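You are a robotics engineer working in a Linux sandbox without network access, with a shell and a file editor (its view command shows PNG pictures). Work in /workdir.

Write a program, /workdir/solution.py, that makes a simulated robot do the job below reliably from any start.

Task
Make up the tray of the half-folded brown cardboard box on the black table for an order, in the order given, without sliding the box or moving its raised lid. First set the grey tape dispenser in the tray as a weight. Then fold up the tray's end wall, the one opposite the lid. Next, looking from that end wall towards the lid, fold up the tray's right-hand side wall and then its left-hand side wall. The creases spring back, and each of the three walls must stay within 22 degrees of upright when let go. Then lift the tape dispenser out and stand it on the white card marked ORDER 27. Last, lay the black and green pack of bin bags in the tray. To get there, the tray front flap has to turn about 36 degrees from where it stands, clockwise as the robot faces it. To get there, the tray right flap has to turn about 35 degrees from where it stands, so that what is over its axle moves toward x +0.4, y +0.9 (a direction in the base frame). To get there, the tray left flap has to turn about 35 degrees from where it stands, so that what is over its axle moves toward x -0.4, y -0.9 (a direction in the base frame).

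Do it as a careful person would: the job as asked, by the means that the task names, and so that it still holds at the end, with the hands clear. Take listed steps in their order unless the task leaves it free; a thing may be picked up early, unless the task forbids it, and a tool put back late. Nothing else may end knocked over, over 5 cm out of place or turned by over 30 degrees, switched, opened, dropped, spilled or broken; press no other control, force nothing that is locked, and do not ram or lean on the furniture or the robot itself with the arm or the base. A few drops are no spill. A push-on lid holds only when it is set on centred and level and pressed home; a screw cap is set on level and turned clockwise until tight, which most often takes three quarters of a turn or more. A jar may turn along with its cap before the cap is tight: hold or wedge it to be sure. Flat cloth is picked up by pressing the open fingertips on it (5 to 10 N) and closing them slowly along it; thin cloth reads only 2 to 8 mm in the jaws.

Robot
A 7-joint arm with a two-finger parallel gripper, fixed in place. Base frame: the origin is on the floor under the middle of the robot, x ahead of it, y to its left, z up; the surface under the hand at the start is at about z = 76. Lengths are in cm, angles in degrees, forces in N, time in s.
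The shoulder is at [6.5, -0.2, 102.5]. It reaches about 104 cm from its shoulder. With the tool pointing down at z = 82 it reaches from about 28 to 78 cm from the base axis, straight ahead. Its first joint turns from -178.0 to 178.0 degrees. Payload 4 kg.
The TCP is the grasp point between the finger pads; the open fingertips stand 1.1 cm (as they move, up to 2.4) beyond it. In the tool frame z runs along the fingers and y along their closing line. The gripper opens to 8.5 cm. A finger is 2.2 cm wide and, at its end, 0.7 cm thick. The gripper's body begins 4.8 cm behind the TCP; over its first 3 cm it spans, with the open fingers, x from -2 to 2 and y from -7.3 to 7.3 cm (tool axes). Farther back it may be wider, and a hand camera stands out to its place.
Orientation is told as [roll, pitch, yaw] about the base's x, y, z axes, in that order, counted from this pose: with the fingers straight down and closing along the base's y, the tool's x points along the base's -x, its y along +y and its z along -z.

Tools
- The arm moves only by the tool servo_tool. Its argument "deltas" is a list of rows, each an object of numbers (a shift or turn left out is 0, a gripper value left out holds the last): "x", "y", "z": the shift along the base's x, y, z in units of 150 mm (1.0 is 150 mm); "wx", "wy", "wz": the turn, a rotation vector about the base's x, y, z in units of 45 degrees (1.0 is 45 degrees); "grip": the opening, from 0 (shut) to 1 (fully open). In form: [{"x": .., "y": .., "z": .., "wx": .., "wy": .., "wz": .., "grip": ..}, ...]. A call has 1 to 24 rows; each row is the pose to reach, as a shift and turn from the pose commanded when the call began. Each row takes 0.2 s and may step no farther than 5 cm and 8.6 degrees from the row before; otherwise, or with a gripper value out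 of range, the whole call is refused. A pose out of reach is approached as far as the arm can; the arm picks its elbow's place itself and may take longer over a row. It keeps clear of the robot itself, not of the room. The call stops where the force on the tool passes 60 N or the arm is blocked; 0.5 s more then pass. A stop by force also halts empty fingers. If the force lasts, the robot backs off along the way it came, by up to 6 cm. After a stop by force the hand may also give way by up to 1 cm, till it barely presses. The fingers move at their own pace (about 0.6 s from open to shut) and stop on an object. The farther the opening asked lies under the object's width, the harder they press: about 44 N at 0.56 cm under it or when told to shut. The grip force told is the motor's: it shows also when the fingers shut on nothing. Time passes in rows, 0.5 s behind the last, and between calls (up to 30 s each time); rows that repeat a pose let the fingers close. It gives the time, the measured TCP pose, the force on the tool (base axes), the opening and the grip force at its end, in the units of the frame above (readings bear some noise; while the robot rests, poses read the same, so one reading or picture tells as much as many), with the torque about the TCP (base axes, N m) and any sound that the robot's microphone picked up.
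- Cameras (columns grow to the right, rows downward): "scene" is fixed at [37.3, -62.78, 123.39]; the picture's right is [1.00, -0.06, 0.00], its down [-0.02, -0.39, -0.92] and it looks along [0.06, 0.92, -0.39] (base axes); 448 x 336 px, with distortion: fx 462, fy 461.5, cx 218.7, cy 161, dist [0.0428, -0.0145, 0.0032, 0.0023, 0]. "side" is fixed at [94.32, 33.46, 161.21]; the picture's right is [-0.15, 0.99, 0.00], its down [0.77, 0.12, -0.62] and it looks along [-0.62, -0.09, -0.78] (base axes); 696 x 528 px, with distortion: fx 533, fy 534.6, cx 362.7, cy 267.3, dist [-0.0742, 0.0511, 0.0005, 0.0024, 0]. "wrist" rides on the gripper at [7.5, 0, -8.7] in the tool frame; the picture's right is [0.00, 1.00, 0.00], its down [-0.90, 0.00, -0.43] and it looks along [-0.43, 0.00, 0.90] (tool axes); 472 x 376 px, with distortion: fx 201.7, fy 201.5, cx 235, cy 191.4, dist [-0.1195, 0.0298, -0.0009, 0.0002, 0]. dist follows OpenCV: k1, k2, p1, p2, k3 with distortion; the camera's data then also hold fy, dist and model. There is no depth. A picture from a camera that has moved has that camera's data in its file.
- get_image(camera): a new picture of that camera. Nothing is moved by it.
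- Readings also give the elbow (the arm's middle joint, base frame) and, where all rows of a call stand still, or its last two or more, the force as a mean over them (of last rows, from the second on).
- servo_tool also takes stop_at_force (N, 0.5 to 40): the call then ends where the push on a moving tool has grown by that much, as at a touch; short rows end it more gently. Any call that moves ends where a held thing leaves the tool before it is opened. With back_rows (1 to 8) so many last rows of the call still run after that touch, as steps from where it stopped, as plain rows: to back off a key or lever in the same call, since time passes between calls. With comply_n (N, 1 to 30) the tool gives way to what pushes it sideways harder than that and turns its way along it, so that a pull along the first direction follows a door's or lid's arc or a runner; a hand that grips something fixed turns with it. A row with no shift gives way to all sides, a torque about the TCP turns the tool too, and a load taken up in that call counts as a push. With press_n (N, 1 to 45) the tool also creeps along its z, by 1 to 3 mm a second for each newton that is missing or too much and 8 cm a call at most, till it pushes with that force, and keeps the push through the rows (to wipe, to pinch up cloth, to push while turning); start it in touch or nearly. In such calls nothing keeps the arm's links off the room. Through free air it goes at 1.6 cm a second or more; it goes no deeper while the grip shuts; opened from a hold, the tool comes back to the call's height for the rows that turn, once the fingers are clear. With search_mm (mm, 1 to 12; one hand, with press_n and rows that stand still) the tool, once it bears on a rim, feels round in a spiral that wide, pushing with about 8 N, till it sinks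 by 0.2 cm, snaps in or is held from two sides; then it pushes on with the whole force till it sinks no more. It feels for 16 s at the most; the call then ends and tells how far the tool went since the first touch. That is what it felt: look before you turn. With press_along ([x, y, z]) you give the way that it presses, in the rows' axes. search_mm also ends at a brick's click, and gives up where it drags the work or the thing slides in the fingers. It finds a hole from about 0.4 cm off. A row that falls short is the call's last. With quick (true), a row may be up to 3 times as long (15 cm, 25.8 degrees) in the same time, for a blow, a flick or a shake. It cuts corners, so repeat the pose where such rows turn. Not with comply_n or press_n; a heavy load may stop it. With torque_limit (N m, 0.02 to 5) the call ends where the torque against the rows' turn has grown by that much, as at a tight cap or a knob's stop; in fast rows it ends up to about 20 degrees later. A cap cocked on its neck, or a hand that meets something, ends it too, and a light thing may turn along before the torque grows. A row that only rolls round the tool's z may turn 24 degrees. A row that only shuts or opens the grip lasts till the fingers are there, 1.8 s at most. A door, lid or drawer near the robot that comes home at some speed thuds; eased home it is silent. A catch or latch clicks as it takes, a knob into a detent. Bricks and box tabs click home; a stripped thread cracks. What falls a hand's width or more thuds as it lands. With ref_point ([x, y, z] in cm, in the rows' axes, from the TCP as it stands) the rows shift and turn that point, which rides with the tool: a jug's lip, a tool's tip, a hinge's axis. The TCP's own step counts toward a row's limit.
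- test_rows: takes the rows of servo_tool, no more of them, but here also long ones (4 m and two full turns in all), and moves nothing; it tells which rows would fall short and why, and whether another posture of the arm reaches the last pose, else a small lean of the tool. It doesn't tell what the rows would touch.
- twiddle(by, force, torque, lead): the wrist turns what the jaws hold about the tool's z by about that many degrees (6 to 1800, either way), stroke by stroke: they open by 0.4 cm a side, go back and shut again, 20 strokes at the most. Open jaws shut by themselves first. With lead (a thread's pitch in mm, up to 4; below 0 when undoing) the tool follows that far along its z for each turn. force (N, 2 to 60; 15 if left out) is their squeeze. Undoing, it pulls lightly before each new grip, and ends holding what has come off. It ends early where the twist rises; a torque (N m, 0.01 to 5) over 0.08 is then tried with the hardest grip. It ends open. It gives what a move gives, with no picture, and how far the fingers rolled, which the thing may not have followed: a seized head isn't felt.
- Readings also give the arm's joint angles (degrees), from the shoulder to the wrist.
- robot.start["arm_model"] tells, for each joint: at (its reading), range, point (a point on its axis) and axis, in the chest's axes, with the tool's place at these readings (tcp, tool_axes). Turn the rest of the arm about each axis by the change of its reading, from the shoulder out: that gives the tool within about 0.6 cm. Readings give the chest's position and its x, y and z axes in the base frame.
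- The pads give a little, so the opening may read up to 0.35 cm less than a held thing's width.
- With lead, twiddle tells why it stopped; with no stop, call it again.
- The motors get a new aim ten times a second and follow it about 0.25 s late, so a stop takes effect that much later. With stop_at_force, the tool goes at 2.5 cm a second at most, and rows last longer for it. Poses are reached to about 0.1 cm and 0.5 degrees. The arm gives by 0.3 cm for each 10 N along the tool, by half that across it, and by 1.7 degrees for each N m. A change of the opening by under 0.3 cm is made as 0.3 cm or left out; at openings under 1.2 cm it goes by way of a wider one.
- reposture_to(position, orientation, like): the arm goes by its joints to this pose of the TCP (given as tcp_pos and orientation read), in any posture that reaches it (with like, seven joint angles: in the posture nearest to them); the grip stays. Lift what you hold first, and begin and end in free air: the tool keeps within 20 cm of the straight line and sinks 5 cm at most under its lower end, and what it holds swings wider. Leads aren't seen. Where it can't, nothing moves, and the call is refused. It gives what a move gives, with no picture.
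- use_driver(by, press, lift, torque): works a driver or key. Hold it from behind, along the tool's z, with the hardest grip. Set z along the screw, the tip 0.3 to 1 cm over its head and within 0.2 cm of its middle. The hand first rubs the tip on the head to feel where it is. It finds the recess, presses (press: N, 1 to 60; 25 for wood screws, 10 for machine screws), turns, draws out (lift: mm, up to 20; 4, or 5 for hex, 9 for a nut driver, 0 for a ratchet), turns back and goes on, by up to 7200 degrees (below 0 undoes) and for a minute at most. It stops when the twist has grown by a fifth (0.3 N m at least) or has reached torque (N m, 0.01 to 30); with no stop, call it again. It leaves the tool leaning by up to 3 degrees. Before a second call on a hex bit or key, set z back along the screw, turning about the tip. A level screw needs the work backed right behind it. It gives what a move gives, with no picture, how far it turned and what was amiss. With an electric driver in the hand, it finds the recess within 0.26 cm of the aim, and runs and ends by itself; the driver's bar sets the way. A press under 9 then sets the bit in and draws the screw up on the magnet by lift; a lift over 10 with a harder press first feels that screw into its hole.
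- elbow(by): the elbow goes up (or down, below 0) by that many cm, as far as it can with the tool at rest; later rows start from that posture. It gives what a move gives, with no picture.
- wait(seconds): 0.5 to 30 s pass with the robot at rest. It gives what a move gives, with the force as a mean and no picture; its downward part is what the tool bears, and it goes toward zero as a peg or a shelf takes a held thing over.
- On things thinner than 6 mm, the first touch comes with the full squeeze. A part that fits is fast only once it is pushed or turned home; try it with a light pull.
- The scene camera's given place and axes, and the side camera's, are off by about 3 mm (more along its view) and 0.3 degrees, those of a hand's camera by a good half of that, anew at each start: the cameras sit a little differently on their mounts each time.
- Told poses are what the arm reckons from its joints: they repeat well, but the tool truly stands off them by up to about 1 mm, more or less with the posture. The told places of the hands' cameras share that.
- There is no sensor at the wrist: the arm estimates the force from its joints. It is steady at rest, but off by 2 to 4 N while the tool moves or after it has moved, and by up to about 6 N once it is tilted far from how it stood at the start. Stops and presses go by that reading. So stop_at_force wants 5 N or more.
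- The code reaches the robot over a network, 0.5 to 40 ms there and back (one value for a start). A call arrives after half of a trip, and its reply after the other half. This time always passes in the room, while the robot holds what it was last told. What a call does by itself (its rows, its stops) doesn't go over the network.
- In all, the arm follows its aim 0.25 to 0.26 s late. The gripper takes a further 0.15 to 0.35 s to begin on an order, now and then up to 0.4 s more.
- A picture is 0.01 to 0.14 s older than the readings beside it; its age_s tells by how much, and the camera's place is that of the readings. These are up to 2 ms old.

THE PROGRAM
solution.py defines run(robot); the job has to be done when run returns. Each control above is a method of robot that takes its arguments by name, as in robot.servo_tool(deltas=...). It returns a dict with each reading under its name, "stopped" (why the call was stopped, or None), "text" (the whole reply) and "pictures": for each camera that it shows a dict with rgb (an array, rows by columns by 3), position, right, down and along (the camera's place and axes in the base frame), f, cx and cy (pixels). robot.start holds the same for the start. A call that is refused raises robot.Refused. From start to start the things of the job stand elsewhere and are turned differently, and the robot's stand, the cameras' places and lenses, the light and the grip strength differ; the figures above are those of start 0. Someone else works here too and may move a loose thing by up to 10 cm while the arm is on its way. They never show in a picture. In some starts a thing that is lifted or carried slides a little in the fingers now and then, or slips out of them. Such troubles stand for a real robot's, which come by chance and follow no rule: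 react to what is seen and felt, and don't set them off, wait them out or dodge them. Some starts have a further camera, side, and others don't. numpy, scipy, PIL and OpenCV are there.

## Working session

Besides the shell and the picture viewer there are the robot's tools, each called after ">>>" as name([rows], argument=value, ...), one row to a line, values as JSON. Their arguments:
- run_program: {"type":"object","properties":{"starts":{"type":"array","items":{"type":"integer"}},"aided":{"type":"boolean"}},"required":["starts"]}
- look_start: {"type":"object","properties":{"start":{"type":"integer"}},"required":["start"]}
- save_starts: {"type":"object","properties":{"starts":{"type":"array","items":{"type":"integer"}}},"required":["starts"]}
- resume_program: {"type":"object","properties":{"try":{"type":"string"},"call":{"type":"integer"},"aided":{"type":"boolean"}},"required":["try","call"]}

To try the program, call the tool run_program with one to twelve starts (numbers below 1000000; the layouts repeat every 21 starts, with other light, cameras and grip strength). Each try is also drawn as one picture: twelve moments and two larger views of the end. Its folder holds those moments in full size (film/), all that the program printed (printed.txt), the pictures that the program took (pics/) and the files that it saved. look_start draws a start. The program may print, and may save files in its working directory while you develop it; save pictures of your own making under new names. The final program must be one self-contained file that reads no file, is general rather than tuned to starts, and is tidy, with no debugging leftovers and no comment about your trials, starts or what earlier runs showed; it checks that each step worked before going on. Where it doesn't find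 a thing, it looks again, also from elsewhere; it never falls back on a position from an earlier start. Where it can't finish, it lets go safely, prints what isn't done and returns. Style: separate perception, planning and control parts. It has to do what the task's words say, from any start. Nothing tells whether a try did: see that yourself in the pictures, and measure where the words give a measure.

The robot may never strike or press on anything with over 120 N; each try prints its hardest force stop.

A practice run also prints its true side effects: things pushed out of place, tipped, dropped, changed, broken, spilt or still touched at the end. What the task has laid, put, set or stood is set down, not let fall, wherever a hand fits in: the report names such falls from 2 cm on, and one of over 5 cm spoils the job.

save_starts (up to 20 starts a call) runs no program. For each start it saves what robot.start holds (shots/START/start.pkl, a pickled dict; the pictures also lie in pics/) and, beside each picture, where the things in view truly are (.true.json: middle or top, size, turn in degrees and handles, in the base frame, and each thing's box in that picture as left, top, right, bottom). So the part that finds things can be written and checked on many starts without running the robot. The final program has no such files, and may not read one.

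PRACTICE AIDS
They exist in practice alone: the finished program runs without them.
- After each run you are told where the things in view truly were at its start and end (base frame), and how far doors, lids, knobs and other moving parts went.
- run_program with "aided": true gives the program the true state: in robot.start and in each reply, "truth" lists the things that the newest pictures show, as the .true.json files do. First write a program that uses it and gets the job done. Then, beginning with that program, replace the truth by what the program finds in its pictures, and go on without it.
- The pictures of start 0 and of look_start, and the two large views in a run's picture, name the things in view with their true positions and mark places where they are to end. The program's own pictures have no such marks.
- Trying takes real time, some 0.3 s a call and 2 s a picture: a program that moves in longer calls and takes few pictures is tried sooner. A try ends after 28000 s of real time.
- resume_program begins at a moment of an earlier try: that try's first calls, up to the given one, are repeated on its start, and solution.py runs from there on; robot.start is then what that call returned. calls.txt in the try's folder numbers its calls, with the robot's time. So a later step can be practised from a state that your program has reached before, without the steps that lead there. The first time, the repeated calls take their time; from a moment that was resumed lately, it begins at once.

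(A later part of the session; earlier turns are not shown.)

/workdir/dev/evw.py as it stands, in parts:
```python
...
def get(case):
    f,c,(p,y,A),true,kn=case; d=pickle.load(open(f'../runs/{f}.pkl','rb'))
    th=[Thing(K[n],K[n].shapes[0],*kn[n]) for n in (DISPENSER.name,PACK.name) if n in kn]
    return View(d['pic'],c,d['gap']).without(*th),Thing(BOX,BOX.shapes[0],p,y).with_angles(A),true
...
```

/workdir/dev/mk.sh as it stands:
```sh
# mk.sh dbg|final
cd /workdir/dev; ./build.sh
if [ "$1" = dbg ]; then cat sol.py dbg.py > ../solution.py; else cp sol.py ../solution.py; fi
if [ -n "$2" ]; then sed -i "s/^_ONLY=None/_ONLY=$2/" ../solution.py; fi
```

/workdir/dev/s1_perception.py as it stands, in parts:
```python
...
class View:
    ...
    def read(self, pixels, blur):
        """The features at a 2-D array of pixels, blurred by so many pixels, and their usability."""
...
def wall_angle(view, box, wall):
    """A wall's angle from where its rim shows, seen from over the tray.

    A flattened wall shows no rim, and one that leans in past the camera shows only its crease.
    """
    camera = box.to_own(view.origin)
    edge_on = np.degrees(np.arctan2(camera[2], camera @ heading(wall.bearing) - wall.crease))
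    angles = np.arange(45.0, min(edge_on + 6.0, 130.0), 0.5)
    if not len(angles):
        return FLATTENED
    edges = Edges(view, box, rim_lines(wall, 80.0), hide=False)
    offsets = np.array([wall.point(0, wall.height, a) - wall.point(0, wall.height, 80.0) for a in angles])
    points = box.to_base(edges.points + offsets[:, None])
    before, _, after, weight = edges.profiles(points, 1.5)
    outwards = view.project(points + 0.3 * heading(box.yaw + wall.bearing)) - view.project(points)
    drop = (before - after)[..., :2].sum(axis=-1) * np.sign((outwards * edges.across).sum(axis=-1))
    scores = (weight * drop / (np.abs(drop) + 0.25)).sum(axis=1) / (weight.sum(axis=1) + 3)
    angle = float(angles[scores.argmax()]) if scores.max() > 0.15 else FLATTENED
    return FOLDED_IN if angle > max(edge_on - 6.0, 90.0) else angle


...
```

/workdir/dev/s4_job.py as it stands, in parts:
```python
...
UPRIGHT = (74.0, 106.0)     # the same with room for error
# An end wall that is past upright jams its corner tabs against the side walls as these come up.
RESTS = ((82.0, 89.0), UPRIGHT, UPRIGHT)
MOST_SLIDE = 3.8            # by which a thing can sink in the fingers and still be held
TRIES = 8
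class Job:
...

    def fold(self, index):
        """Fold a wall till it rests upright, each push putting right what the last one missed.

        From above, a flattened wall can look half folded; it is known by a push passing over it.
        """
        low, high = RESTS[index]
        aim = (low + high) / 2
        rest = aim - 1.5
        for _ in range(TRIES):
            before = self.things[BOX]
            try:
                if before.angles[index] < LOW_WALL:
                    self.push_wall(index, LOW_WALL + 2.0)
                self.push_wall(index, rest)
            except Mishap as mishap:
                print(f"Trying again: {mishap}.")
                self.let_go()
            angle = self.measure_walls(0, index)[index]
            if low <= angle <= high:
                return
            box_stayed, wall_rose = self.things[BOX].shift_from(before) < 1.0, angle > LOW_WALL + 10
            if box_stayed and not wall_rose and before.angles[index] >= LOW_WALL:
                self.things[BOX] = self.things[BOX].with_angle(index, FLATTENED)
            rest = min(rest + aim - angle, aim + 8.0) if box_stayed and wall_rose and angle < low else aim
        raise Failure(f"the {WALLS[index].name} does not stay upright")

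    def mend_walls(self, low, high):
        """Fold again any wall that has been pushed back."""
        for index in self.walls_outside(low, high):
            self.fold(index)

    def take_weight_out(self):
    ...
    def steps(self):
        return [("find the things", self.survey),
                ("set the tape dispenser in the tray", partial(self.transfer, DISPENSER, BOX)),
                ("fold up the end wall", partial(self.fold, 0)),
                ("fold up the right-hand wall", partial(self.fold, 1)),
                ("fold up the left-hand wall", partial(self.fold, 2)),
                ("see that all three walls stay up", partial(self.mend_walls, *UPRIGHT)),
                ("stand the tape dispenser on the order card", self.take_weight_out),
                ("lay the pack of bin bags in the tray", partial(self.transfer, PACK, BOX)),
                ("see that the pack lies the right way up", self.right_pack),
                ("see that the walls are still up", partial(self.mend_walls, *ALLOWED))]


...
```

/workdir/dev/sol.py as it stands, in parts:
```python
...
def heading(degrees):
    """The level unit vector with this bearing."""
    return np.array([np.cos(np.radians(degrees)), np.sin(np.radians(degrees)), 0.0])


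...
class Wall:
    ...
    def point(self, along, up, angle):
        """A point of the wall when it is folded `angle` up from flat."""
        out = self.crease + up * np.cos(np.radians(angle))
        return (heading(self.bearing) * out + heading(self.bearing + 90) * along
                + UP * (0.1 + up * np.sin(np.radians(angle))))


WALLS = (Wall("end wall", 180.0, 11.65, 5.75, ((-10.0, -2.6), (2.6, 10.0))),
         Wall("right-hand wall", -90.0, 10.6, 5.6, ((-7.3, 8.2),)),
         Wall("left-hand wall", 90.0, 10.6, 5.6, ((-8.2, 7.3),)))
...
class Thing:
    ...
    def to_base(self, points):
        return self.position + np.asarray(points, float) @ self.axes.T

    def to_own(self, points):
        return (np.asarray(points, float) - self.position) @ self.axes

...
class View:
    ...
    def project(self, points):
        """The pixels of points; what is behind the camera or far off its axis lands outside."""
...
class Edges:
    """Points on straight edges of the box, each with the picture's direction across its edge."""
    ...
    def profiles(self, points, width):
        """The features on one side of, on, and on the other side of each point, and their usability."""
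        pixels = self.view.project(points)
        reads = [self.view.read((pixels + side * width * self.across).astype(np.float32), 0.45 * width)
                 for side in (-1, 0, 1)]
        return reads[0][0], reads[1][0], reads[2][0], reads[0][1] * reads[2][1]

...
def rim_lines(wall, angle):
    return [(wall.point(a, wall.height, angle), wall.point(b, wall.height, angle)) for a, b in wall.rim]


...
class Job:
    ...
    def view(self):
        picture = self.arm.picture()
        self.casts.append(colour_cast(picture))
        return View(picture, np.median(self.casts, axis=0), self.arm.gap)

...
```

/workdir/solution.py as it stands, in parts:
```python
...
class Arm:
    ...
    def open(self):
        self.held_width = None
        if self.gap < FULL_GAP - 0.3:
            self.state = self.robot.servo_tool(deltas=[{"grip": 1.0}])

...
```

```bash
cd /workdir && grep -n "WALL\|MOVED half\|STATE\|40.0, .*flaps" runs/055*/log.txt | cut -c1-200 | head -60
```

```text
32:[265.9 #25] STATE DROPPED (-7.3, 5.2, -22) pack [-9.1  4.6  2.7] yaw -18 tilt 2 walls [0.1, 87.8, 88.2] disp [-29.6   6.6   3.7] 71 0 box [44.6, 23.4, 76.1] -25.0
75:[350.6 #65] WALL (0,) [45.0, 87.5, 88.5] [17.8, 87.5, 87.8]
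77:[362.7 #68]   mv [22.5, 27.3, 78.6, -114.9, 40.0, 8.0] 0.5 8.0 flaps [17.8, 87.5, 87.8, 118.7, 115.3] at [-21.6  -5.8   2.5] [0.3, -1.2, -0.5]
78:[364.0 #69]   mv [24.7, 26.3, 78.5, -114.9, 40.0, 8.0] 1.0  flaps [17.8, 87.5, 87.8, 118.7, 115.3] at [-19.2  -5.9   2.5] [-0.1, -0.8, -0.3]
79:[365.0 #70]   mv [25.3, 26.0, 80.1, -114.9, 40.0, 8.0] 1.0  flaps [28.5, 87.5, 87.8, 118.7, 115.3] at [-18.7  -5.7   4. ] [-0.6, 0.5, 0.7]
80:[365.9 #71]   mv [26.4, 25.5, 81.5, -114.9, 40.0, 8.0] 1.0  flaps [48.6, 87.4, 87.8, 118.6, 115.4] at [-17.4  -5.8   5.5] [-0.9, -0.5, 0.7]
81:[366.8 #72]   mv [27.9, 24.8, 82.0, -114.9, 40.0, 8.0] 1.0  flaps [64.1, 87.4, 87.7, 118.6, 115.4] at [-15.9  -5.8   6.1] [-5.0, -1.0, 6.6]
82:[368.8 #73]   mv [22.5, 27.3, 82.0, -114.9, 40.0, 8.0] 1.0  flaps [45.8, 87.4, 87.7, 118.6, 115.5] at [-21.5  -5.7   5.7] [-0.2, -1.2, 1.9]
83:[371.1 #74]   mv [22.5, 27.3, 89.8, -114.9, 40.0, 8.0] 1.0  flaps [45.8, 87.4, 87.7, 118.6, 115.5] at [-21.7  -5.7  13.8] [-1.2, -1.5, -2.0]
92:[394.1 #85] WALL (0, 0) [81.0, 87.5, 88.0] [78.8, 87.3, 87.6]
101:[416.6 #95] WALL (0, 0) [87.5, 86.5, 87.0] [85.4, 87.2, 87.5]
102:[416.6 #95] STATE END pack [0.5 0.2 2.7] yaw 0 tilt 2 walls [85.4, 87.2, 87.5] disp [-29.6   6.7   3.7] 71 0 box [44.6, 23.3, 76.1] -25.0
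117:[440.3 #110] STATE DROPPED (-8, 7, 20) pack [-1.6 -4.6  2.6] yaw 25 tilt 56 walls [36.8, 83.1, 83.8] disp [-29.7   6.7   3.7] 71 0 box [44.7, 23.3, 76.1] -25.0
158:[512.7 #148] WALL (0,) [51.0, 84.0, 84.5] [37.0, 83.5, 84.1]
167:[534.6 #158] WALL (0, 0) [72.5, 84.0, 84.5] [67.3, 83.6, 84.2]
176:[556.9 #168] WALL (0, 0) [120.0, 84.0, 84.5] [88.1, 83.7, 84.3]
185:[575.0 #176] WALL (0, 0) [120.0, 84.0, 85.0] [87.9, 83.8, 84.4]
194:[592.9 #184] WALL (0, 0) [120.0, 84.0, 85.0] [87.8, 83.9, 84.5]
203:[610.5 #192] WALL (0, 0) [120.0, 83.5, 85.5] [87.7, 84.0, 84.5]
212:[628.9 #200] WALL (0, 0) [120.0, 83.5, 86.0] [87.6, 84.1, 84.6]
221:[647.5 #208] WALL (0, 0) [90.0, 84.0, 85.5] [87.5, 84.2, 84.7]
230:[669.3 #218] WALL (0, 0) [86.0, 83.5, 86.0] [82.6, 84.2, 84.7]
231:[669.3 #218] STATE END pack [0.3 0.  2.7] yaw 0 tilt 2 walls [82.6, 84.2, 84.7] disp [-29.7   6.6   3.7] 71 0 box [44.7, 23.4, 76.1] -25.0
244:[695.0 #231] MOVED half-f [44.6 23.3 76.1] -> [44.4 23.5 76.1] -25.0 0 tcp [34.97, 29.0, 88.21]
247:[696.6 #233] STATE DROPPED (-10, 0, 90) pack [-2.6  1.1  2.6] yaw -90 tilt 105 walls [75.6, 84.3, 84.7] disp [-29.3   6.6   3.7] 71 0 box [44.4, 23.5, 76.1] -25.0
330:[858.4 #316] WALL (0,) [80.0, 84.0, 86.5] [76.1, 84.7, 85.1]
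331:[858.4 #316] STATE END pack [0.6 1.1 2.7] yaw -178 tilt 2 walls [76.1, 84.7, 85.1] disp [-29.3   6.6   3.7] 71 0 box [44.4, 23.5, 76.1] -25.0
```

```bash
cd /workdir/dev && export OMP_NUM_THREADS=1 && mv evw.pkl evw_old.pkl && cat > evw4.py <<'E'
from evw import *
def raw(view, box, wall):
    camera = box.to_own(view.origin)
    edge_on = np.degrees(np.arctan2(camera[2], camera @ heading(wall.bearing) - wall.crease))
    angles = np.arange(45.0, min(edge_on + 6.0, 130.0), 0.5)
    edges = Edges(view, box, rim_lines(wall, 80.0), hide=False)
    offsets = np.array([wall.point(0, wall.height, a) - wall.point(0, wall.height, 80.0) for a in angles])
    points = box.to_base(edges.points + offsets[:, None])
    before, _, after, weight = edges.profiles(points, 1.5)
    outwards = view.project(points + 0.3 * heading(box.yaw + wall.bearing)) - view.project(points)
    drop = (before - after)[..., :2].sum(axis=-1) * np.sign((outwards * edges.across).sum(axis=-1))
    scores = (weight * drop / (np.abs(drop) + 0.25)).sum(axis=1) / (weight.sum(axis=1) + 3)
    return float(angles[scores.argmax()]),round(float(scores.max()),2),round(edge_on,1)
R=[]
for case in C:
    v,b,true=get(case)
    if true[0] is not None: R.append((true[0],case[0],*raw(v,b,WALLS[0])))
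print(len(R))
for r in sorted(R):
    if r[0]>86.5 or r[2]>=88.5: print(r)
e=np.array([r[2]-r[0] for r in R if 74<r[0]<90]); print(np.percentile(e,[0,5,50,95,100]))
E
time python3 evw4.py
```

```text
310
(0.0, '054_start168/p04', 92.0, 0.14, np.float64(96.4))
(0.0, '054_start168/p05', 92.5, 0.12, np.float64(96.2))
(0.0, '054_start168/p06', 92.5, 0.11, np.float64(96.2))
(0.0, '054_start168/p07', 93.0, 0.12, np.float64(96.1))
(0.0, '054_start168/p08', 92.5, 0.13, np.float64(95.9))
(0.0, '054_start168/p09', 93.5, 0.14, np.float64(96.1))
(0.0, '054_start168/p10', 93.5, 0.12, np.float64(95.9))
(0.0, '054_start168/p11', 93.0, 0.11, np.float64(95.8))
(0.0, '054_start168/p12', 93.5, 0.13, np.float64(95.9))
(15.3, '020_start28/p10', 96.0, 0.09, np.float64(95.8))
(15.3, '021_start28/p10', 96.0, 0.09, np.float64(96.1))
(15.5, '021_start28/p17', 96.5, 0.09, np.float64(95.9))
(15.6, '018_start28/p46', 95.5, 0.09, np.float64(95.4))
(15.6, '020_start28/p17', 97.0, 0.09, np.float64(96.0))
(15.6, '020_start28/p18', 96.0, 0.08, np.float64(95.8))
(15.6, '020_start28/p19', 96.5, 0.11, np.float64(95.5))
(15.6, '020_start28/p20', 97.0, 0.1, np.float64(95.7))
(15.6, '020_start28/p21', 97.0, 0.1, np.float64(95.5))
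(15.6, '020_start28/p22', 97.5, 0.09, np.float64(95.6))
(15.6, '020_start28/p23', 96.5, 0.1, np.float64(95.4))
(15.6, '020_start28/p24', 96.5, 0.09, np.float64(95.6))
(15.6, '020_start28/p25', 97.0, 0.1, np.float64(95.7))
(85.6, '052_start168/p09', 88.5, 0.46, np.float64(95.9))
(85.6, '052_start168/p10', 88.5, 0.46, np.float64(95.8))
(85.7, '052_start168/p17', 89.0, 0.46, np.float64(96.0))
(85.8, '052_start168/p24', 88.5, 0.45, np.float64(95.7))
(86.0, '052_start168/p07', 89.0, 0.47, np.float64(95.9))
(86.6, '022_start45/p10', 86.5, 0.49, np.float64(96.0))
(87.5, '055_start168/p45', 90.0, 0.46, np.float64(95.8))
(87.6, '055_start168/p44', 90.5, 0.46, np.float64(95.8))
(87.7, '055_start168/p43', 91.0, 0.47, np.float64(96.1))
(87.8, '055_start168/p42', 90.5, 0.46, np.float64(96.2))
(87.9, '055_start168/p41', 90.5, 0.46, np.float64(95.9))
(88.1, '055_start168/p40', 91.0, 0.46, np.float64(95.6))
(88.3, '021_start28/p38', 88.0, 0.47, np.float64(95.5))
(88.5, '021_start28/p19', 88.0, 0.46, np.float64(95.7))
(88.5, '021_start28/p26', 87.5, 0.47, np.float64(95.4))
(94.2, '052_start168/p04', 95.0, 0.46, np.float64(97.7))
(102.6, '044_start168/p56', 85.5, 0.44, np.float64(95.5))
(102.6, '044_start168/p57', 93.5, 0.44, np.float64(97.4))
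(102.6, '044_start168/p58', 90.5, 0.44, np.float64(95.6))
(102.6, '044_start168/p59', 95.0, 0.44, np.float64(96.5))
(102.6, '044_start168/p60', 95.0, 0.43, np.float64(96.0))
(102.6, '044_start168/p61', 95.0, 0.44, np.float64(96.0))
(102.6, '044_start168/p62', 95.0, 0.44, np.float64(95.9))
(102.6, '044_start168/p63', 95.5, 0.44, np.float64(96.1))
(102.6, '044_start168/p64', 96.0, 0.44, np.float64(95.9))
(115.7, '048_start168/p71', 98.5, 0.44, np.float64(95.9))
(115.7, '048_start168/p72', 98.0, 0.44, np.float64(95.9))
(115.7, '048_start168/p73', 97.5, 0.44, np.float64(95.7))
(115.9, '047_start168/p17', 91.0, 0.42, np.float64(96.1))
(115.9, '048_start168/p69', 98.5, 0.44, np.float64(96.0))
(115.9, '048_start168/p70', 98.0, 0.45, np.float64(95.8))
(115.9, '049_start168/p63', 97.0, 0.44, np.float64(95.8))
(116.0, '048_start168/p68', 98.5, 0.44, np.float64(95.9))
(116.0, '049_start168/p56', 97.5, 0.45, np.float64(95.1))
(116.1, '046_start168/p65', 98.5, 0.44, np.float64(96.1))
(116.1, '048_start168/p26', 97.5, 0.44, np.float64(95.8))
(116.1, '048_start168/p67', 98.0, 0.44, np.float64(95.8))
(116.2, '048_start168/p25', 98.0, 0.44, np.float64(95.9))
(116.2, '048_start168/p66', 98.0, 0.43, np.float64(95.8))
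(116.3, '048_start168/p24', 98.0, 0.44, np.float64(95.8))
(116.3, '048_start168/p65', 98.0, 0.44, np.float64(96.1))
(116.4, '048_start168/p58', 98.0, 0.43, np.float64(95.9))
(116.5, '048_start168/p23', 98.5, 0.44, np.float64(96.5))
(116.5, '049_start168/p24', 95.0, 0.44, np.float64(95.8))
(116.6, '048_start168/p16', 100.0, 0.43, np.float64(97.6))
(116.6, '049_start168/p17', 93.5, 0.42, np.float64(96.7))
[-3.2  -0.6   1.25  4.05  5.6 ]
real	4m34.794s
user	4m31.567s
sys	0m8.859s
```

```bash
cd /workdir && python3 - <<'E'
p='dev/s1_perception.py'; s=open(p).read()
assert "max(edge_on - 6.0, 90.0)" in s
s=s.replace("max(edge_on - 6.0, 90.0)","max(edge_on - 4.0, 92.0)")
open(p,'w').write(s)
p='dev/s4_job.py'; s=open(p).read()
def rep(a,b):
    global s
    assert s.count(a)==1,a
    s=s.replace(a,b)
rep('''RESTS = ((82.0, 89.0), UPRIGHT, UPRIGHT)
''','''NEARLY_UPRIGHT = (82.0, 89.0)
AIMS = (85.5, 90.0, 90.0)
''')
rep('''    def fold(self, index):
        """Fold a wall till it rests upright, each push putting right what the last one missed.
''','''    def fold(self, index, low, high):
        """Fold a wall till it rests between two angles, each push putting right what the last one missed.
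''')
rep('''        low, high = RESTS[index]
        aim = (low + high) / 2
''','''        aim = AIMS[index]
''')
rep('''            self.fold(index)
''','''            self.fold(index, *UPRIGHT)
''')
rep("partial(self.fold, 0))","partial(self.fold, 0, *NEARLY_UPRIGHT))")
rep("partial(self.fold, 1))","partial(self.fold, 1, *UPRIGHT))")
rep("partial(self.fold, 2))","partial(self.fold, 2, *UPRIGHT))")
open(p,'w').write(s)
E
bash dev/mk.sh final; cp solution.py dev/final_v6.py; diff dev/final_v5.py solution.py; awk 'length>120' solution.py; python3 -m pyflakes solution.py 2>&1 | head; grep -n "open(\|pickle\|truth\|debug\|start[0-9 ]" solution.py | grep -v "arm.open()" | head -20
```

```text
182a183,184
> # Where the end wall's corner tabs stand when that wall is down.
> TABS = np.array([(x, y, z) for x in np.arange(-17.4, -11.5, 0.7) for y in (-9.6, 9.6) for z in (2.0, 3.0, 4.0)])
241a244,246
>     def with_angle(self, index, angle):
>         return self.with_angles([*self.angles[:index], angle, *self.angles[index + 1:]])
> 
265a271
> FLATTENED, FOLDED_IN = 20.0, 120.0      # taken as the angles of walls whose rims do not show
533c539,542
<     """A wall's angle from where its rim shows, seen from over the tray; None if it does not show."""
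---
>     """A wall's angle from where its rim shows, seen from over the tray.
> 
>     A flattened wall shows no rim, and one that leans in past the camera shows only its crease.
>     """
536c545
<     angles = np.arange(45.0, min(edge_on, 130.0), 0.5)
---
>     angles = np.arange(45.0, min(edge_on + 6.0, 130.0), 0.5)
538c547
<         return None
---
>         return FLATTENED
546c555,556
<     return float(angles[scores.argmax()]) if scores.max() > 0.15 else None
---
>     angle = float(angles[scores.argmax()]) if scores.max() > 0.15 else FLATTENED
>     return FOLDED_IN if angle > max(edge_on - 4.0, 92.0) else angle
766a777
>         clouds += [thing.to_base(TABS) for thing in things if thing.kind is BOX]
901a913
>     between_fingers = np.array([(0, y, z, 1.6) for y in np.arange(-3.5, 4) for z in (0, -2)])
906c918
<         if cost >= least or room.clearance(hold, hand) < TOUCHING:
---
>         if cost >= least or room.clearance(hold, np.vstack([hand, between_fingers])) < TOUCHING:
923c935
<     Inwards they rise with the wall's rim, which would catch on them if it had to slide up;
---
>     They rise with the wall's rim, which would catch on them if it had to slide up;
926,927c938,939
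<     past = rest + (SPRING_BACK if rest > angle else -SPRING_BACK)
<     reached = PUSH_HEIGHT / np.tan(np.radians(past))
---
>     side = 1 if rest > angle else -1
>     reached = PUSH_HEIGHT / np.tan(np.radians(rest + side * SPRING_BACK))
929,932c941
<         slant, way = 40, [(8.0, 0.9), (4.6, 0.8), (3.8, 2.2), (reached + 0.5, PUSH_HEIGHT - 0.5)]
<     elif rest > angle:
<         slant, way = 0, [(FINGER_HALF + 5.0, PUSH_HEIGHT - 2.4), (FINGER_HALF + 1.0, PUSH_HEIGHT),
<                          (reached + FINGER_HALF, PUSH_HEIGHT)]
---
>         slant, way = 40, [(8.0, 0.8), (5.6, 0.7), (5.0, 2.3), (3.8, 3.7), (reached + 0.5, PUSH_HEIGHT)]
934c943,944
<         slant, way = 0, [(-4.0, PUSH_HEIGHT), (reached - FINGER_HALF, PUSH_HEIGHT)]
---
>         slant, way = 0, [(side * (FINGER_HALF + 5.0), PUSH_HEIGHT - 2.4), (side * (FINGER_HALF + 1.0), PUSH_HEIGHT),
>                          (reached + side * FINGER_HALF, PUSH_HEIGHT)]
950c960,961
<             least = min(room.clearance(poses, hand[hand[:, 2] < -3]).min(), room.clearance(poses[1], hand) + 1, CLEAR)
---
>             descent = room.clearance(np.linspace(poses[0], poses[1], 10), hand).min()
>             least = min(room.clearance(poses, hand[hand[:, 2] < -3]).min(), descent + 1, CLEAR)
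1085,1086c1096,1097
< RESTS = ((82.0, 89.0), UPRIGHT, UPRIGHT)
< FLATTENED = 20.0            # taken as the angle of a wall whose rim does not show above the tray
---
> NEARLY_UPRIGHT = (82.0, 89.0)
> AIMS = (85.5, 90.0, 90.0)
1095c1106
<         self.homes = {}     # where each thing was first seen
---
>         self.homes = {}         # where each thing was first seen
1098c1109,1110
<         self.load = None    # while a thing is held: that thing as it stood, and the access to it
---
>         self.doubted = None     # a thing as it was seen before the last way down to it was broken off
>         self.load = None        # while a thing is held: that thing as it stood, and the access to it
1248c1260
<                 angles = [wall_angle(view, box, wall) or FLATTENED for wall in WALLS]
---
>                 angles = [wall_angle(view, box, wall) for wall in WALLS]
1265c1277,1281
<         """Go down to a thing, looking at each stage whether it is still there, and lift it."""
---
>         """Go down to a thing, looking at each stage whether it is still there, and lift it.
> 
>         A thing that is propped up looks wrong from close by and may meet the hand early. So if it
>         is found again where it was doubted before, the fingers are left to tell whether it is there.
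>         """
1269a1286,1290
>         def doubt(trouble):
>             if not self.doubted or seen.shift_from(self.doubted) > 1.5:
>                 self.doubted = seen
>                 raise Mishap(trouble)
> 
1278c1299,1300
<                 raise Mishap(f"the {kind.name} is not where it was")
---
>                 doubt(f"the {kind.name} is not where it was")
>                 self.things[kind] = last
1281a1304
>         seen = self.things[kind]
1286c1309,1311
<         self.advance(access.hold)
---
>         if self.arm.feel(access.hold, 8.0):
>             doubt("the hand met something")
>             access = plan_access(self.room(kind), thing, self.arm.pose)
1287a1313
>         self.doubted = None
1361c1387
<         self.things[BOX] = box.with_angles([*box.angles[:index], rest, *box.angles[index + 1:]])
---
>         self.things[BOX] = box.with_angle(index, rest)
1366,1369c1392,1397
<     def fold(self, index):
<         """Fold a wall till it rests upright, each push putting right what the last one missed."""
<         low, high = RESTS[index]
<         aim = (low + high) / 2
---
>     def fold(self, index, low, high):
>         """Fold a wall till it rests between two angles, each push putting right what the last one missed.
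> 
>         From above, a flattened wall can look half folded; it is known by a push passing over it.
>         """
>         aim = AIMS[index]
1383,1384c1411,1414
<             fell_short = LOW_WALL + 10 < angle < low and self.things[BOX].shift_from(before) < 1.0
<             rest = min(rest + aim - angle, aim + 8.0) if fell_short else aim
---
>             box_stayed, wall_rose = self.things[BOX].shift_from(before) < 1.0, angle > LOW_WALL + 10
>             if box_stayed and not wall_rose and before.angles[index] >= LOW_WALL:
>                 self.things[BOX] = self.things[BOX].with_angle(index, FLATTENED)
>             rest = min(rest + aim - angle, aim + 8.0) if box_stayed and wall_rose and angle < low else aim
1390c1420
<             self.fold(index)
---
>             self.fold(index, *UPRIGHT)
1410,1412c1440,1442
<                 ("fold up the end wall", partial(self.fold, 0)),
<                 ("fold up the right-hand wall", partial(self.fold, 1)),
<                 ("fold up the left-hand wall", partial(self.fold, 2)),
---
>                 ("fold up the end wall", partial(self.fold, 0, *NEARLY_UPRIGHT)),
>                 ("fold up the right-hand wall", partial(self.fold, 1, *UPRIGHT)),
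>                 ("fold up the left-hand wall", partial(self.fold, 2, *UPRIGHT)),
python3.13: No module named pyflakes
803:    paths = np.vstack([np.stack(np.broadcast_arrays(start, shifted(start + a * (goal - start), offsets),
804:                                                    shifted(start + b * (goal - start), offsets), goal), axis=1)
945:    start = way[0][0]
1028:        start = self.pose
1071:    def open(self):
```

>>> run_program(starts=[174,175,176,177,178,179,180,181,182,183,184,185])

```text
start 174: the program ran to its end; ended at 231 s after 112 calls; force stops 0; side effects: none; picture: runs/056_start174/film.png
truly, at the start (base frame, cm): tape dispenser middle [64.3, -0.7, 79.6], turned 45.0 degrees; half-folded box middle [44.5, 23.4, 76.1], turned -25.0 degrees; tray front flap middle [32.5, 29.0, 78.4], turned to 54.0 degrees (shut 90.0, open 0.0); tray right flap middle [38.9, 12.5, 78.4], turned to 55.0 degrees (shut 90.0, open 0.0); tray left flap middle [49.2, 34.6, 78.4], turned to 55.0 degrees (shut 90.0, open 0.0); order card middle [20.5, 41.7, 76.1], turned 45.0 degrees; roll of bin bags middle [22.7, 62.2, 78.6], turned 45.0 degrees; box lid middle [-5.2, 71.4, 106.5], turned to -0.0 degrees (shut 0.0, open 98.0); box lid middle [-5.4, 71.9, 100.1], turned to -0.0 degrees (shut 0.0, open 98.0); takeaway box middle [-5.7, 71.7, 98.2], turned -139.0 degrees; box lid middle [-7.1, 73.0, 112.9], turned to -0.0 degrees (shut 0.0, open 98.0); box lid middle [-6.1, 72.5, 93.6], turned to -0.0 degrees (shut 0.0, open 98.0); takeaway box middle [-6.4, 72.2, 91.8], turned -138.0 degrees; box lid middle [-5.4, 71.9, 87.2], turned to -0.0 degrees (shut 0.0, open 98.0); box lid middle [-7.5, 73.6, 119.4], turned to -0.0 degrees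 (shut 0.0, open 98.0); takeaway box middle [-5.7, 71.7, 85.3], turned -137.0 degrees
truly, at the end (base frame, cm): tape dispenser middle [20.5, 41.9, 79.8], turned 45.0 degrees; half-folded box middle [44.5, 23.4, 76.1], turned -25.0 degrees; tray front flap middle [33.5, 28.5, 78.8], turned to 80.1 degrees (shut 90.0, open 0.0); tray right flap middle [39.6, 13.9, 78.9], turned to 89.0 degrees (shut 90.0, open 0.0); tray left flap middle [48.6, 33.2, 78.9], turned to 88.8 degrees (shut 90.0, open 0.0); order card middle [20.5, 41.7, 76.1], turned 45.0 degrees; roll of bin bags middle [44.7, 23.1, 78.8], turned -25.0 degrees; lid front flap middle [61.2, 15.6, 100.0], turned to 74.0 degrees (shut 74.0, open 0.0); lid right corner tab middle [55.9, 6.1, 100.7], turned to 85.4 degrees (shut 85.0, open 0.0); lid left corner tab middle [65.1, 25.8, 100.7], turned to 85.4 degrees (shut 85.0, open 0.0); lid right flap middle [54.6, 5.1, 88.5], turned to 73.0 degrees (shut 73.0, open 0.0); lid top flap middle [62.3, 15.1, 87.4], turned to 82.0 degrees (shut 82.0, open 0.0); lid left flap middle [65.0, 27.4, 88.5], turned to 73.0 degrees (shut 73.0, open 0.0); tray right corner tab middle [30.7, 19.4, 79.7], turned to 122.2 degrees (shut 90.0, open 0.0); tray left corner tab middle [38.7, 36.6, 79.7], turned to 120.9 degrees (shut 90.0, open 0.0); lid back flap middle [57.9, 17.1, 76.1], turned to -0.0 degrees (shut 98.0, open 0.0)
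truly, parts that move: tray front flap turns from 90 (shut) to 0 (open) degrees: 54 at the start, 53.9 to 102 on the way, 80.1 at the end; tray right flap turns from 90 (shut) to 0 (open) degrees: 55 at the start, 54.9 to 106.6 on the way, 89 at the end; tray left flap turns from 90 (shut) to 0 (open) degrees: 55 at the start, 54.9 to 106 on the way, 88.8 at the end; box lid turns from 0 (shut) to 98 (open) degrees: -0 at the start, -0 to -0 on the way, -0 at the end; box lid turns from 0 (shut) to 98 (open) degrees: -0 at the start, -0 to -0 on the way, -0 at the end; box lid turns from 0 (shut) to 98 (open) degrees: -0 at the start, -0 to -0 on the way, -0 at the end; box lid turns from 0 (shut) to 98 (open) degrees: -0 at the start, -0 to -0 on the way, -0 at the end; box lid turns from 0 (shut) to 98 (open) degrees: -0 at the start, -0 to -0 on the way, -0 at the end
Done.

start 175: the program ran to its end; ended at 277 s after 122 calls; force stops 0; side effects: none; picture: runs/056_start175/film.png
truly, at the start (base frame, cm): tape dispenser middle [82.0, 2.9, 79.6], turned 45.0 degrees; half-folded box middle [62.2, 26.9, 76.1], turned -25.0 degrees; tray front flap middle [50.2, 32.5, 78.4], turned to 54.0 degrees (shut 90.0, open 0.0); tray right flap middle [56.6, 16.1, 78.4], turned to 55.0 degrees (shut 90.0, open 0.0); tray left flap middle [66.9, 38.2, 78.4], turned to 55.0 degrees (shut 90.0, open 0.0); order card middle [38.2, 45.3, 76.1], turned 45.0 degrees; roll of bin bags middle [40.4, 65.7, 78.6], turned 45.0 degrees; lid right corner tab middle [73.5, 9.6, 100.7], turned to 85.4 degrees (shut 85.0, open 0.0); lid front flap middle [78.9, 19.1, 100.0], turned to 74.0 degrees (shut 74.0, open 0.0); lid right flap middle [72.3,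 8.7, 88.5], turned to 73.0 degrees (shut 73.0, open 0.0); tray right corner tab middle [46.5, 22.6, 79.8], turned to 81.0 degrees (shut 90.0, open 0.0); lid left corner tab middle [82.7, 29.4, 100.7], turned to 85.4 degrees (shut 85.0, open 0.0); lid top flap middle [79.9, 18.6, 87.4], turned to 82.0 degrees (shut 82.0, open 0.0); lid right back tab middle [70.3, 9.1, 77.6], turned to 87.7 degrees (shut 88.0, open 0.0); lid left flap middle [82.6, 30.9, 88.5], turned to 73.0 degrees (shut 73.0, open 0.0); lid back flap middle [75.6, 20.7, 76.1], turned to -0.0 degrees (shut 98.0, open 0.0)
truly, at the end (base frame, cm): tape dispenser middle [37.8, 44.8, 79.8], turned -135.0 degrees; half-folded box middle [62.2, 26.9, 76.1], turned -25.0 degrees; tray front flap middle [51.2, 32.0, 78.8], turned to 79.6 degrees (shut 90.0, open 0.0); tray right flap middle [57.3, 17.4, 78.9], turned to 88.8 degrees (shut 90.0, open 0.0); tray left flap middle [66.2, 36.7, 78.9], turned to 89.8 degrees (shut 90.0, open 0.0); order card middle [38.3, 45.4, 76.1], turned 45.0 degrees; roll of bin bags middle [62.1, 26.9, 78.8], turned -25.0 degrees; lid right corner tab middle [73.5, 9.6, 100.7], turned to 85.4 degrees (shut 85.0, open 0.0); tray right corner tab middle [48.3, 22.9, 79.7], turned to 121.2 degrees (shut 90.0, open 0.0); lid front flap middle [78.9, 19.1, 100.0], turned to 74.0 degrees (shut 74.0, open 0.0); lid right flap middle [72.3, 8.6, 88.5], turned to 73.0 degrees (shut 73.0, open 0.0); tray left corner tab middle [56.3, 40.1, 79.7], turned to 122.1 degrees (shut 90.0, open 0.0); lid left corner tab middle [82.7, 29.3, 100.7], turned to 85.4 degrees (shut 85.0, open 0.0)
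truly, parts that move: tray front flap turns from 90 (shut) to 0 (open) degrees: 54 at the start, 53.9 to 101.8 on the way, 79.6 at the end; tray right flap turns from 90 (shut) to 0 (open) degrees: 55 at the start, 54.9 to 106.5 on the way, 88.8 at the end; tray left flap turns from 90 (shut) to 0 (open) degrees: 55 at the start, 54.9 to 106.8 on the way, 89.8 at the end; lid right corner tab turns from 85 (shut) to 0 (open) degrees: 85.4 at the start, 85.4 to 85.4 on the way, 85.4 at the end; lid front flap turns from 74 (shut) to 0 (open) degrees: 74 at the start, 74 to 74 on the way, 74 at the end; lid right flap turns from 73 (shut) to 0 (open) degrees: 73 at the start, 73 to 73 on the way, 73 at the end; tray right corner tab turns from 90 (shut) to 0 (open) degrees: 81 at the start, 81 to 138.1 on the way, 121.2 at the end; lid left corner tab turns from 85 (shut) to 0 (open) degrees: 85.4 at the start, 85.4 to 85.4 on the way, 85.4 at the end
Done.

start 176: the program ran to its end; ended at 258 s after 127 calls; force stops 0; side effects: none; picture: runs/056_start176/film.png
truly, at the start (base frame, cm): tape dispenser middle [67.9, 2.9, 79.6], turned 45.0 degrees; half-folded box middle [48.1, 26.9, 76.1], turned -25.0 degrees; tray front flap middle [36.0, 32.5, 78.4], turned to 54.0 degrees (shut 90.0, open 0.0); tray right flap middle [42.5, 16.1, 78.4], turned to 55.0 degrees (shut 90.0, open 0.0); tray left flap middle [52.8, 38.1, 78.4], turned to 55.0 degrees (shut 90.0, open 0.0); order card middle [24.0, 45.3, 76.1], turned 45.0 degrees; roll of bin bags middle [26.2, 65.7, 78.6], turned 45.0 degrees; box lid middle [-1.7, 75.0, 106.5], turned to -0.0 degrees (shut 0.0, open 98.0); tray left corner tab middle [41.4, 42.1, 79.7], turned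 to 64.0 degrees (shut 90.0, open 0.0); takeaway box middle [-2.0, 74.7, 104.6], turned -138.0 degrees; box lid middle [-1.9, 75.5, 100.1], turned to -0.0 degrees (shut 0.0, open 98.0); tray right corner tab middle [32.4, 22.6, 79.8], turned to 81.0 degrees (shut 90.0, open 0.0); takeaway box middle [-2.2, 75.2, 98.2], turned -139.0 degrees; box lid middle [-2.6, 76.0, 93.6], turned to -0.0 degrees (shut 0.0, open 98.0); takeaway box middle [-3.8, 76.3, 111.1], turned -139.0 degrees; box lid middle [-3.5, 76.5, 112.9], turned to -0.0 degrees (shut 0.0, open 98.0)
truly, at the end (base frame, cm): tape dispenser middle [24.0, 45.6, 79.8], turned 45.0 degrees; half-folded box middle [48.1, 27.0, 76.1], turned -25.0 degrees; tray front flap middle [37.1, 32.1, 78.8], turned to 79.2 degrees (shut 90.0, open 0.0); tray right flap middle [43.2, 17.5, 78.9], turned to 89.0 degrees (shut 90.0, open 0.0); tray left flap middle [52.2, 36.9, 78.9], turned to 87.4 degrees (shut 90.0, open 0.0); order card middle [24.0, 45.3, 76.1], turned 45.0 degrees; roll of bin bags middle [48.2, 27.0, 78.8], turned -25.0 degrees; lid right corner tab middle [59.5, 9.7, 100.7], turned to 85.4 degrees (shut 85.0, open 0.0); lid front flap middle [64.8, 19.2, 100.0], turned to 74.0 degrees (shut 74.0, open 0.0); lid left corner tab middle [68.7, 29.4, 100.7], turned to 85.4 degrees (shut 85.0, open 0.0); lid right flap middle [58.2, 8.7, 88.5], turned to 73.0 degrees (shut 73.0, open 0.0); tray right corner tab middle [34.2, 23.0, 79.7], turned to 120.8 degrees (shut 90.0, open 0.0); lid top flap middle [65.8, 18.7, 87.4], turned to 82.0 degrees (shut 82.0, open 0.0); tray left corner tab middle [42.2, 40.2, 79.7], turned to 118.4 degrees (shut 90.0, open 0.0); lid left flap middle [68.6, 31.0, 88.5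], turned to 73.0 degrees (shut 73.0, open 0.0); lid right back tab middle [56.2, 9.2, 77.6], turned to 87.7 degrees (shut 88.0, open 0.0)
truly, parts that move: tray front flap turns from 90 (shut) to 0 (open) degrees: 54 at the start, 53.9 to 100.9 on the way, 79.2 at the end; tray right flap turns from 90 (shut) to 0 (open) degrees: 55 at the start, 54.9 to 107.2 on the way, 89 at the end; tray left flap turns from 90 (shut) to 0 (open) degrees: 55 at the start, 54.9 to 105.4 on the way, 87.4 at the end; box lid turns from 0 (shut) to 98 (open) degrees: -0 at the start, -0 to -0 on the way, -0 at the end; tray left corner tab turns from 90 (shut) to 0 (open) degrees: 64 at the start, 64 to 136 on the way, 118.4 at the end; box lid turns from 0 (shut) to 98 (open) degrees: -0 at the start, -0 to -0 on the way, -0 at the end; tray right corner tab turns from 90 (shut) to 0 (open) degrees: 81 at the start, -0.1 to 139.1 on the way, 120.8 at the end; box lid turns from 0 (shut) to 98 (open) degrees: -0 at the start, -0 to -0 on the way, -0 at the end
Trying again: the thing slipped out of the fingers.
Done.

start 177: the program ran to its end; ended at 255 s after 112 calls; force stops 0; side effects: none; picture: runs/056_start177/film.png
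truly, at the start (base frame, cm): tape dispenser middle [82.0, 2.9, 79.6], turned 45.0 degrees; half-folded box middle [62.2, 26.9, 76.1], turned -25.0 degrees; tray front flap middle [50.2, 32.5, 78.4], turned to 54.0 degrees (shut 90.0, open 0.0); tray right flap middle [56.6, 16.1, 78.4], turned to 55.0 degrees (shut 90.0, open 0.0); tray left flap middle [66.9, 38.2, 78.4], turned to 55.0 degrees (shut 90.0, open 0.0); order card middle [38.2, 45.3, 76.1], turned 45.0 degrees; roll of bin bags middle [40.4, 65.7, 78.6], turned 45.0 degrees; tray right corner tab middle [46.5, 22.6, 79.8], turned to 81.0 degrees (shut 90.0, open 0.0); tray left corner tab middle [55.5, 42.2, 79.7], turned to 64.0 degrees (shut 90.0, open 0.0)
truly, at the end (base frame, cm): tape dispenser middle [38.2, 45.1, 79.8], turned -136.0 degrees; half-folded box middle [62.2, 26.9, 76.1], turned -25.0 degrees; tray front flap middle [51.1, 32.0, 78.8], turned to 78.4 degrees (shut 90.0, open 0.0); tray right flap middle [57.2, 17.4, 78.9], turned to 87.1 degrees (shut 90.0, open 0.0); tray left flap middle [66.2, 36.7, 78.9], turned to 91.4 degrees (shut 90.0, open 0.0); order card middle [38.2, 45.3, 76.1], turned 45.0 degrees; roll of bin bags middle [62.6, 26.7, 78.8], turned -25.0 degrees; lid right corner tab middle [73.5, 9.6, 100.7], turned to 85.4 degrees (shut 85.0, open 0.0); tray right corner tab middle [48.2, 22.8, 79.8], turned to 116.9 degrees (shut 90.0, open 0.0); lid front flap middle [78.9, 19.1, 100.0], turned to 74.0 degrees (shut 74.0, open 0.0); lid right flap middle [72.3, 8.7, 88.5], turned to 73.0 degrees (shut 73.0, open 0.0); tray left corner tab middle [56.2, 40.1, 79.7], turned to 123.5 degrees (shut 90.0, open 0.0); lid left corner tab middle [82.7, 29.4,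 100.7], turned to 85.4 degrees (shut 85.0, open 0.0); lid top flap middle [79.9, 18.6, 87.4], turned to 82.0 degrees (shut 82.0, open 0.0)
truly, parts that move: tray front flap turns from 90 (shut) to 0 (open) degrees: 54 at the start, 53.9 to 100.7 on the way, 78.4 at the end; tray right flap turns from 90 (shut) to 0 (open) degrees: 55 at the start, 54.9 to 104.9 on the way, 87.1 at the end; tray left flap turns from 90 (shut) to 0 (open) degrees: 55 at the start, 54.9 to 108.3 on the way, 91.4 at the end; tray right corner tab turns from 90 (shut) to 0 (open) degrees: 81 at the start, -0.1 to 134.3 on the way, 116.9 at the end; tray left corner tab turns from 90 (shut) to 0 (open) degrees: 64 at the start, 64 to 138.7 on the way, 123.5 at the end; box lid turns from 0 (shut) to 98 (open) degrees: -0 at the start, -0 to -0 on the way, -0 at the end; box lid turns from 0 (shut) to 98 (open) degrees: -0 at the start, -0 to -0 on the way, -0 at the end; box lid turns from 0 (shut) to 98 (open) degrees: -0 at the start, -0 to -0 on the way, -0 at the end
Done.

start 178: the program ran to its end; ended at 246 s after 112 calls; force stops 0; side effects: none; picture: runs/056_start178/film.png
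truly, at the start (base frame, cm): tape dispenser middle [64.3, 6.4, 79.6], turned 45.0 degrees; half-folded box middle [44.5, 30.4, 76.1], turned -25.0 degrees; tray front flap middle [32.5, 36.0, 78.4], turned to 54.0 degrees (shut 90.0, open 0.0); tray right flap middle [38.9, 19.6, 78.4], turned to 55.0 degrees (shut 90.0, open 0.0); tray left flap middle [49.2, 41.7, 78.4], turned to 55.0 degrees (shut 90.0, open 0.0); order card middle [20.5, 48.8, 76.1], turned 45.0 degrees; roll of bin bags middle [22.7, 69.2, 78.6], turned 45.0 degrees; tray right corner tab middle [28.8, 26.1, 79.8], turned to 81.0 degrees (shut 90.0, open 0.0); tray left corner tab middle [37.8, 45.7, 79.7], turned to 64.0 degrees (shut 90.0, open 0.0); lid right corner tab middle [55.9, 13.1, 100.7], turned to 85.4 degrees (shut 85.0, open 0.0); lid front flap middle [61.2, 22.7, 100.0], turned to 74.0 degrees (shut 74.0, open 0.0); lid left corner tab middle [65.1, 32.9, 100.7], turned to 85.4 degrees (shut 85.0, open 0.0); lid right flap middle [54.6, 12.2, 88.5], turned to 73.0 degrees (shut 73.0, open 0.0); lid top flap middle [62.3, 22.2, 87.4], turned to 82.0 degrees (shut 82.0, open 0.0); lid left flap middle [65.0, 34.4, 88.5], turned to 73.0 degrees (shut 73.0, open 0.0); lid right back tab middle [52.6, 12.6, 77.6], turned to 87.7 degrees (shut 88.0, open 0.0)
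truly, at the end (base frame, cm): tape dispenser middle [20.4, 49.0, 79.8], turned 46.0 degrees; half-folded box middle [44.5, 30.4, 76.1], turned -25.0 degrees; tray front flap middle [33.6, 35.5, 78.9], turned to 80.6 degrees (shut 90.0, open 0.0); tray right flap middle [39.6, 21.0, 78.9], turned to 89.1 degrees (shut 90.0, open 0.0); tray left flap middle [48.6, 40.3, 78.9], turned to 88.4 degrees (shut 90.0, open 0.0); order card middle [20.5, 48.8, 76.1], turned 45.0 degrees; roll of bin bags middle [45.2, 30.0, 78.8], turned -25.0 degrees; lid right corner tab middle [55.9, 13.1, 100.7], turned to 85.4 degrees (shut 85.0, open 0.0); lid front flap middle [61.2, 22.7, 100.0], turned to 74.0 degrees (shut 74.0, open 0.0); lid left corner tab middle [65.1, 32.9, 100.7], turned to 85.4 degrees (shut 85.0, open 0.0); lid right flap middle [54.6, 12.2, 88.5], turned to 73.0 degrees (shut 73.0, open 0.0); tray right corner tab middle [30.7, 26.5, 79.7], turned to 122.9 degrees (shut 90.0, open 0.0); lid top flap middle [62.3, 22.2, 87.4], turned to 82.0 degrees (shut 82.0, open 0.0); lid left flap middle [65.0, 34.4, 88.5], turned to 73.0 degrees (shut 73.0, open 0.0); tray left corner tab middle [38.7, 43.6, 79.7], turned to 121.7 degrees (shut 90.0, open 0.0); lid right back tab middle [52.6, 12.6, 77.6], turned to 87.7 degrees (shut 88.0, open 0.0)
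truly, parts that move: tray front flap turns from 90 (shut) to 0 (open) degrees: 54 at the start, 53.9 to 101.9 on the way, 80.6 at the end; tray right flap turns from 90 (shut) to 0 (open) degrees: 55 at the start, 54.9 to 107 on the way, 89.1 at the end; tray left flap turns from 90 (shut) to 0 (open) degrees: 55 at the start, 54.9 to 106.1 on the way, 88.4 at the end; tray right corner tab turns from 90 (shut) to 0 (open) degrees: 81 at the start, 81 to 140.6 on the way, 122.9 at the end; tray left corner tab turns from 90 (shut) to 0 (open) degrees: 64 at the start, 64 to 139.3 on the way, 121.7 at the end; lid right corner tab turns from 85 (shut) to 0 (open) degrees: 85.4 at the start, 85.4 to 85.4 on the way, 85.4 at the end; lid front flap turns from 74 (shut) to 0 (open) degrees: 74 at the start, 74 to 74 on the way, 74 at the end; lid left corner tab turns from 85 (shut) to 0 (open) degrees: 85.4 at the start, 85.4 to 85.4 on the way, 85.4 at the end
Done.

start 179: the program ran to its end; ended at 316 s after 144 calls; force stops 0; side effects: none; picture: runs/056_start179/film.png
truly, at the start (base frame, cm): tape dispenser middle [64.3, -0.7, 79.6], turned 45.0 degrees; half-folded box middle [44.5, 23.4, 76.1], turned -25.0 degrees; tray front flap middle [32.5, 29.0, 78.4], turned to 54.0 degrees (shut 90.0, open 0.0); tray right flap middle [38.9, 12.5, 78.4], turned to 55.0 degrees (shut 90.0, open 0.0); tray left flap middle [49.2, 34.6, 78.4], turned to 55.0 degrees (shut 90.0, open 0.0); order card middle [20.5, 41.7, 76.1], turned 45.0 degrees; roll of bin bags middle [22.7, 62.2, 78.6], turned 45.0 degrees; lid left corner tab middle [65.1, 25.8, 100.7], turned to 85.4 degrees (shut 85.0, open 0.0); lid front flap middle [61.2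, 15.6, 100.0], turned to 74.0 degrees (shut 74.0, open 0.0); lid left flap middle [65.0, 27.4, 88.5], turned to 73.0 degrees (shut 73.0, open 0.0); lid right corner tab middle [55.9, 6.1, 100.7], turned to 85.4 degrees (shut 85.0, open 0.0); lid top flap middle [62.3, 15.1, 87.4], turned to 82.0 degrees (shut 82.0, open 0.0); tray left corner tab middle [37.8, 38.6, 79.7], turned to 64.0 degrees (shut 90.0, open 0.0); lid right flap middle [54.6, 5.1, 88.5], turned to 73.0 degrees (shut 73.0, open 0.0); tray right corner tab middle [28.8, 19.0, 79.8], turned to 81.0 degrees (shut 90.0, open 0.0); lid left back tab middle [63.4, 28.6, 77.6], turned to 87.7 degrees (shut 88.0, open 0.0)
truly, at the end (base frame, cm): tape dispenser middle [20.4, 41.6, 79.8], turned 45.0 degrees; half-folded box middle [44.5, 23.3, 76.1], turned -25.0 degrees; tray front flap middle [33.5, 28.4, 78.8], turned to 79.6 degrees (shut 90.0, open 0.0); tray right flap middle [39.5, 13.6, 78.8], turned to 83.8 degrees (shut 90.0, open 0.0); tray left flap middle [48.5, 33.0, 78.9], turned to 91.4 degrees (shut 90.0, open 0.0); order card middle [20.5, 41.8, 76.1], turned 45.0 degrees; roll of bin bags middle [45.2, 22.3, 78.8], turned -26.0 degrees; lid front flap middle [61.2, 15.5, 100.0], turned to 74.0 degrees (shut 74.0, open 0.0); lid right corner tab middle [55.8, 6.0, 100.7], turned to 85.4 degrees (shut 85.0, open 0.0); lid left corner tab middle [65.0, 25.8, 100.7], turned to 85.4 degrees (shut 85.0, open 0.0); lid right flap middle [54.6, 5.1, 88.5], turned to 73.0 degrees (shut 73.0, open 0.0); lid top flap middle [62.2, 15.0, 87.4], turned to 82.0 degrees (shut 82.0, open 0.0); lid left flap middle [64.9, 27.3, 88.5], turned to 73.0 degrees (shut 73.0, open 0.0); tray right corner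 tab middle [30.6, 19.1, 79.7], turned to 113.3 degrees (shut 90.0, open 0.0); tray left corner tab middle [38.5, 36.4, 79.7], turned to 124.7 degrees (shut 90.0, open 0.0); lid right back tab middle [52.6, 5.5, 77.6], turned to 87.7 degrees (shut 88.0, open 0.0)
truly, parts that move: tray front flap turns from 90 (shut) to 0 (open) degrees: 54 at the start, 53.9 to 100.7 on the way, 79.6 at the end; tray right flap turns from 90 (shut) to 0 (open) degrees: 55 at the start, 54.9 to 101.8 on the way, 83.8 at the end; tray left flap turns from 90 (shut) to 0 (open) degrees: 55 at the start, 54.9 to 109.5 on the way, 91.4 at the end; lid left corner tab turns from 85 (shut) to 0 (open) degrees: 85.4 at the start, 85.4 to 85.4 on the way, 85.4 at the end; lid front flap turns from 74 (shut) to 0 (open) degrees: 74 at the start, 74 to 74 on the way, 74 at the end; lid left flap turns from 73 (shut) to 0 (open) degrees: 73 at the start, 73 to 73 on the way, 73 at the end; lid right corner tab turns from 85 (shut) to 0 (open) degrees: 85.4 at the start, 85.4 to 85.4 on the way, 85.4 at the end; lid top flap turns from 82 (shut) to 0 (open) degrees: 82 at the start, 82 to 82 on the way, 82 at the end
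Trying again: the pack of bin bags is not where it was.
Done.

start 180: the program ran to its end; ended at 247 s after 111 calls; force stops 0; side effects: none; picture: runs/056_start180/film.png
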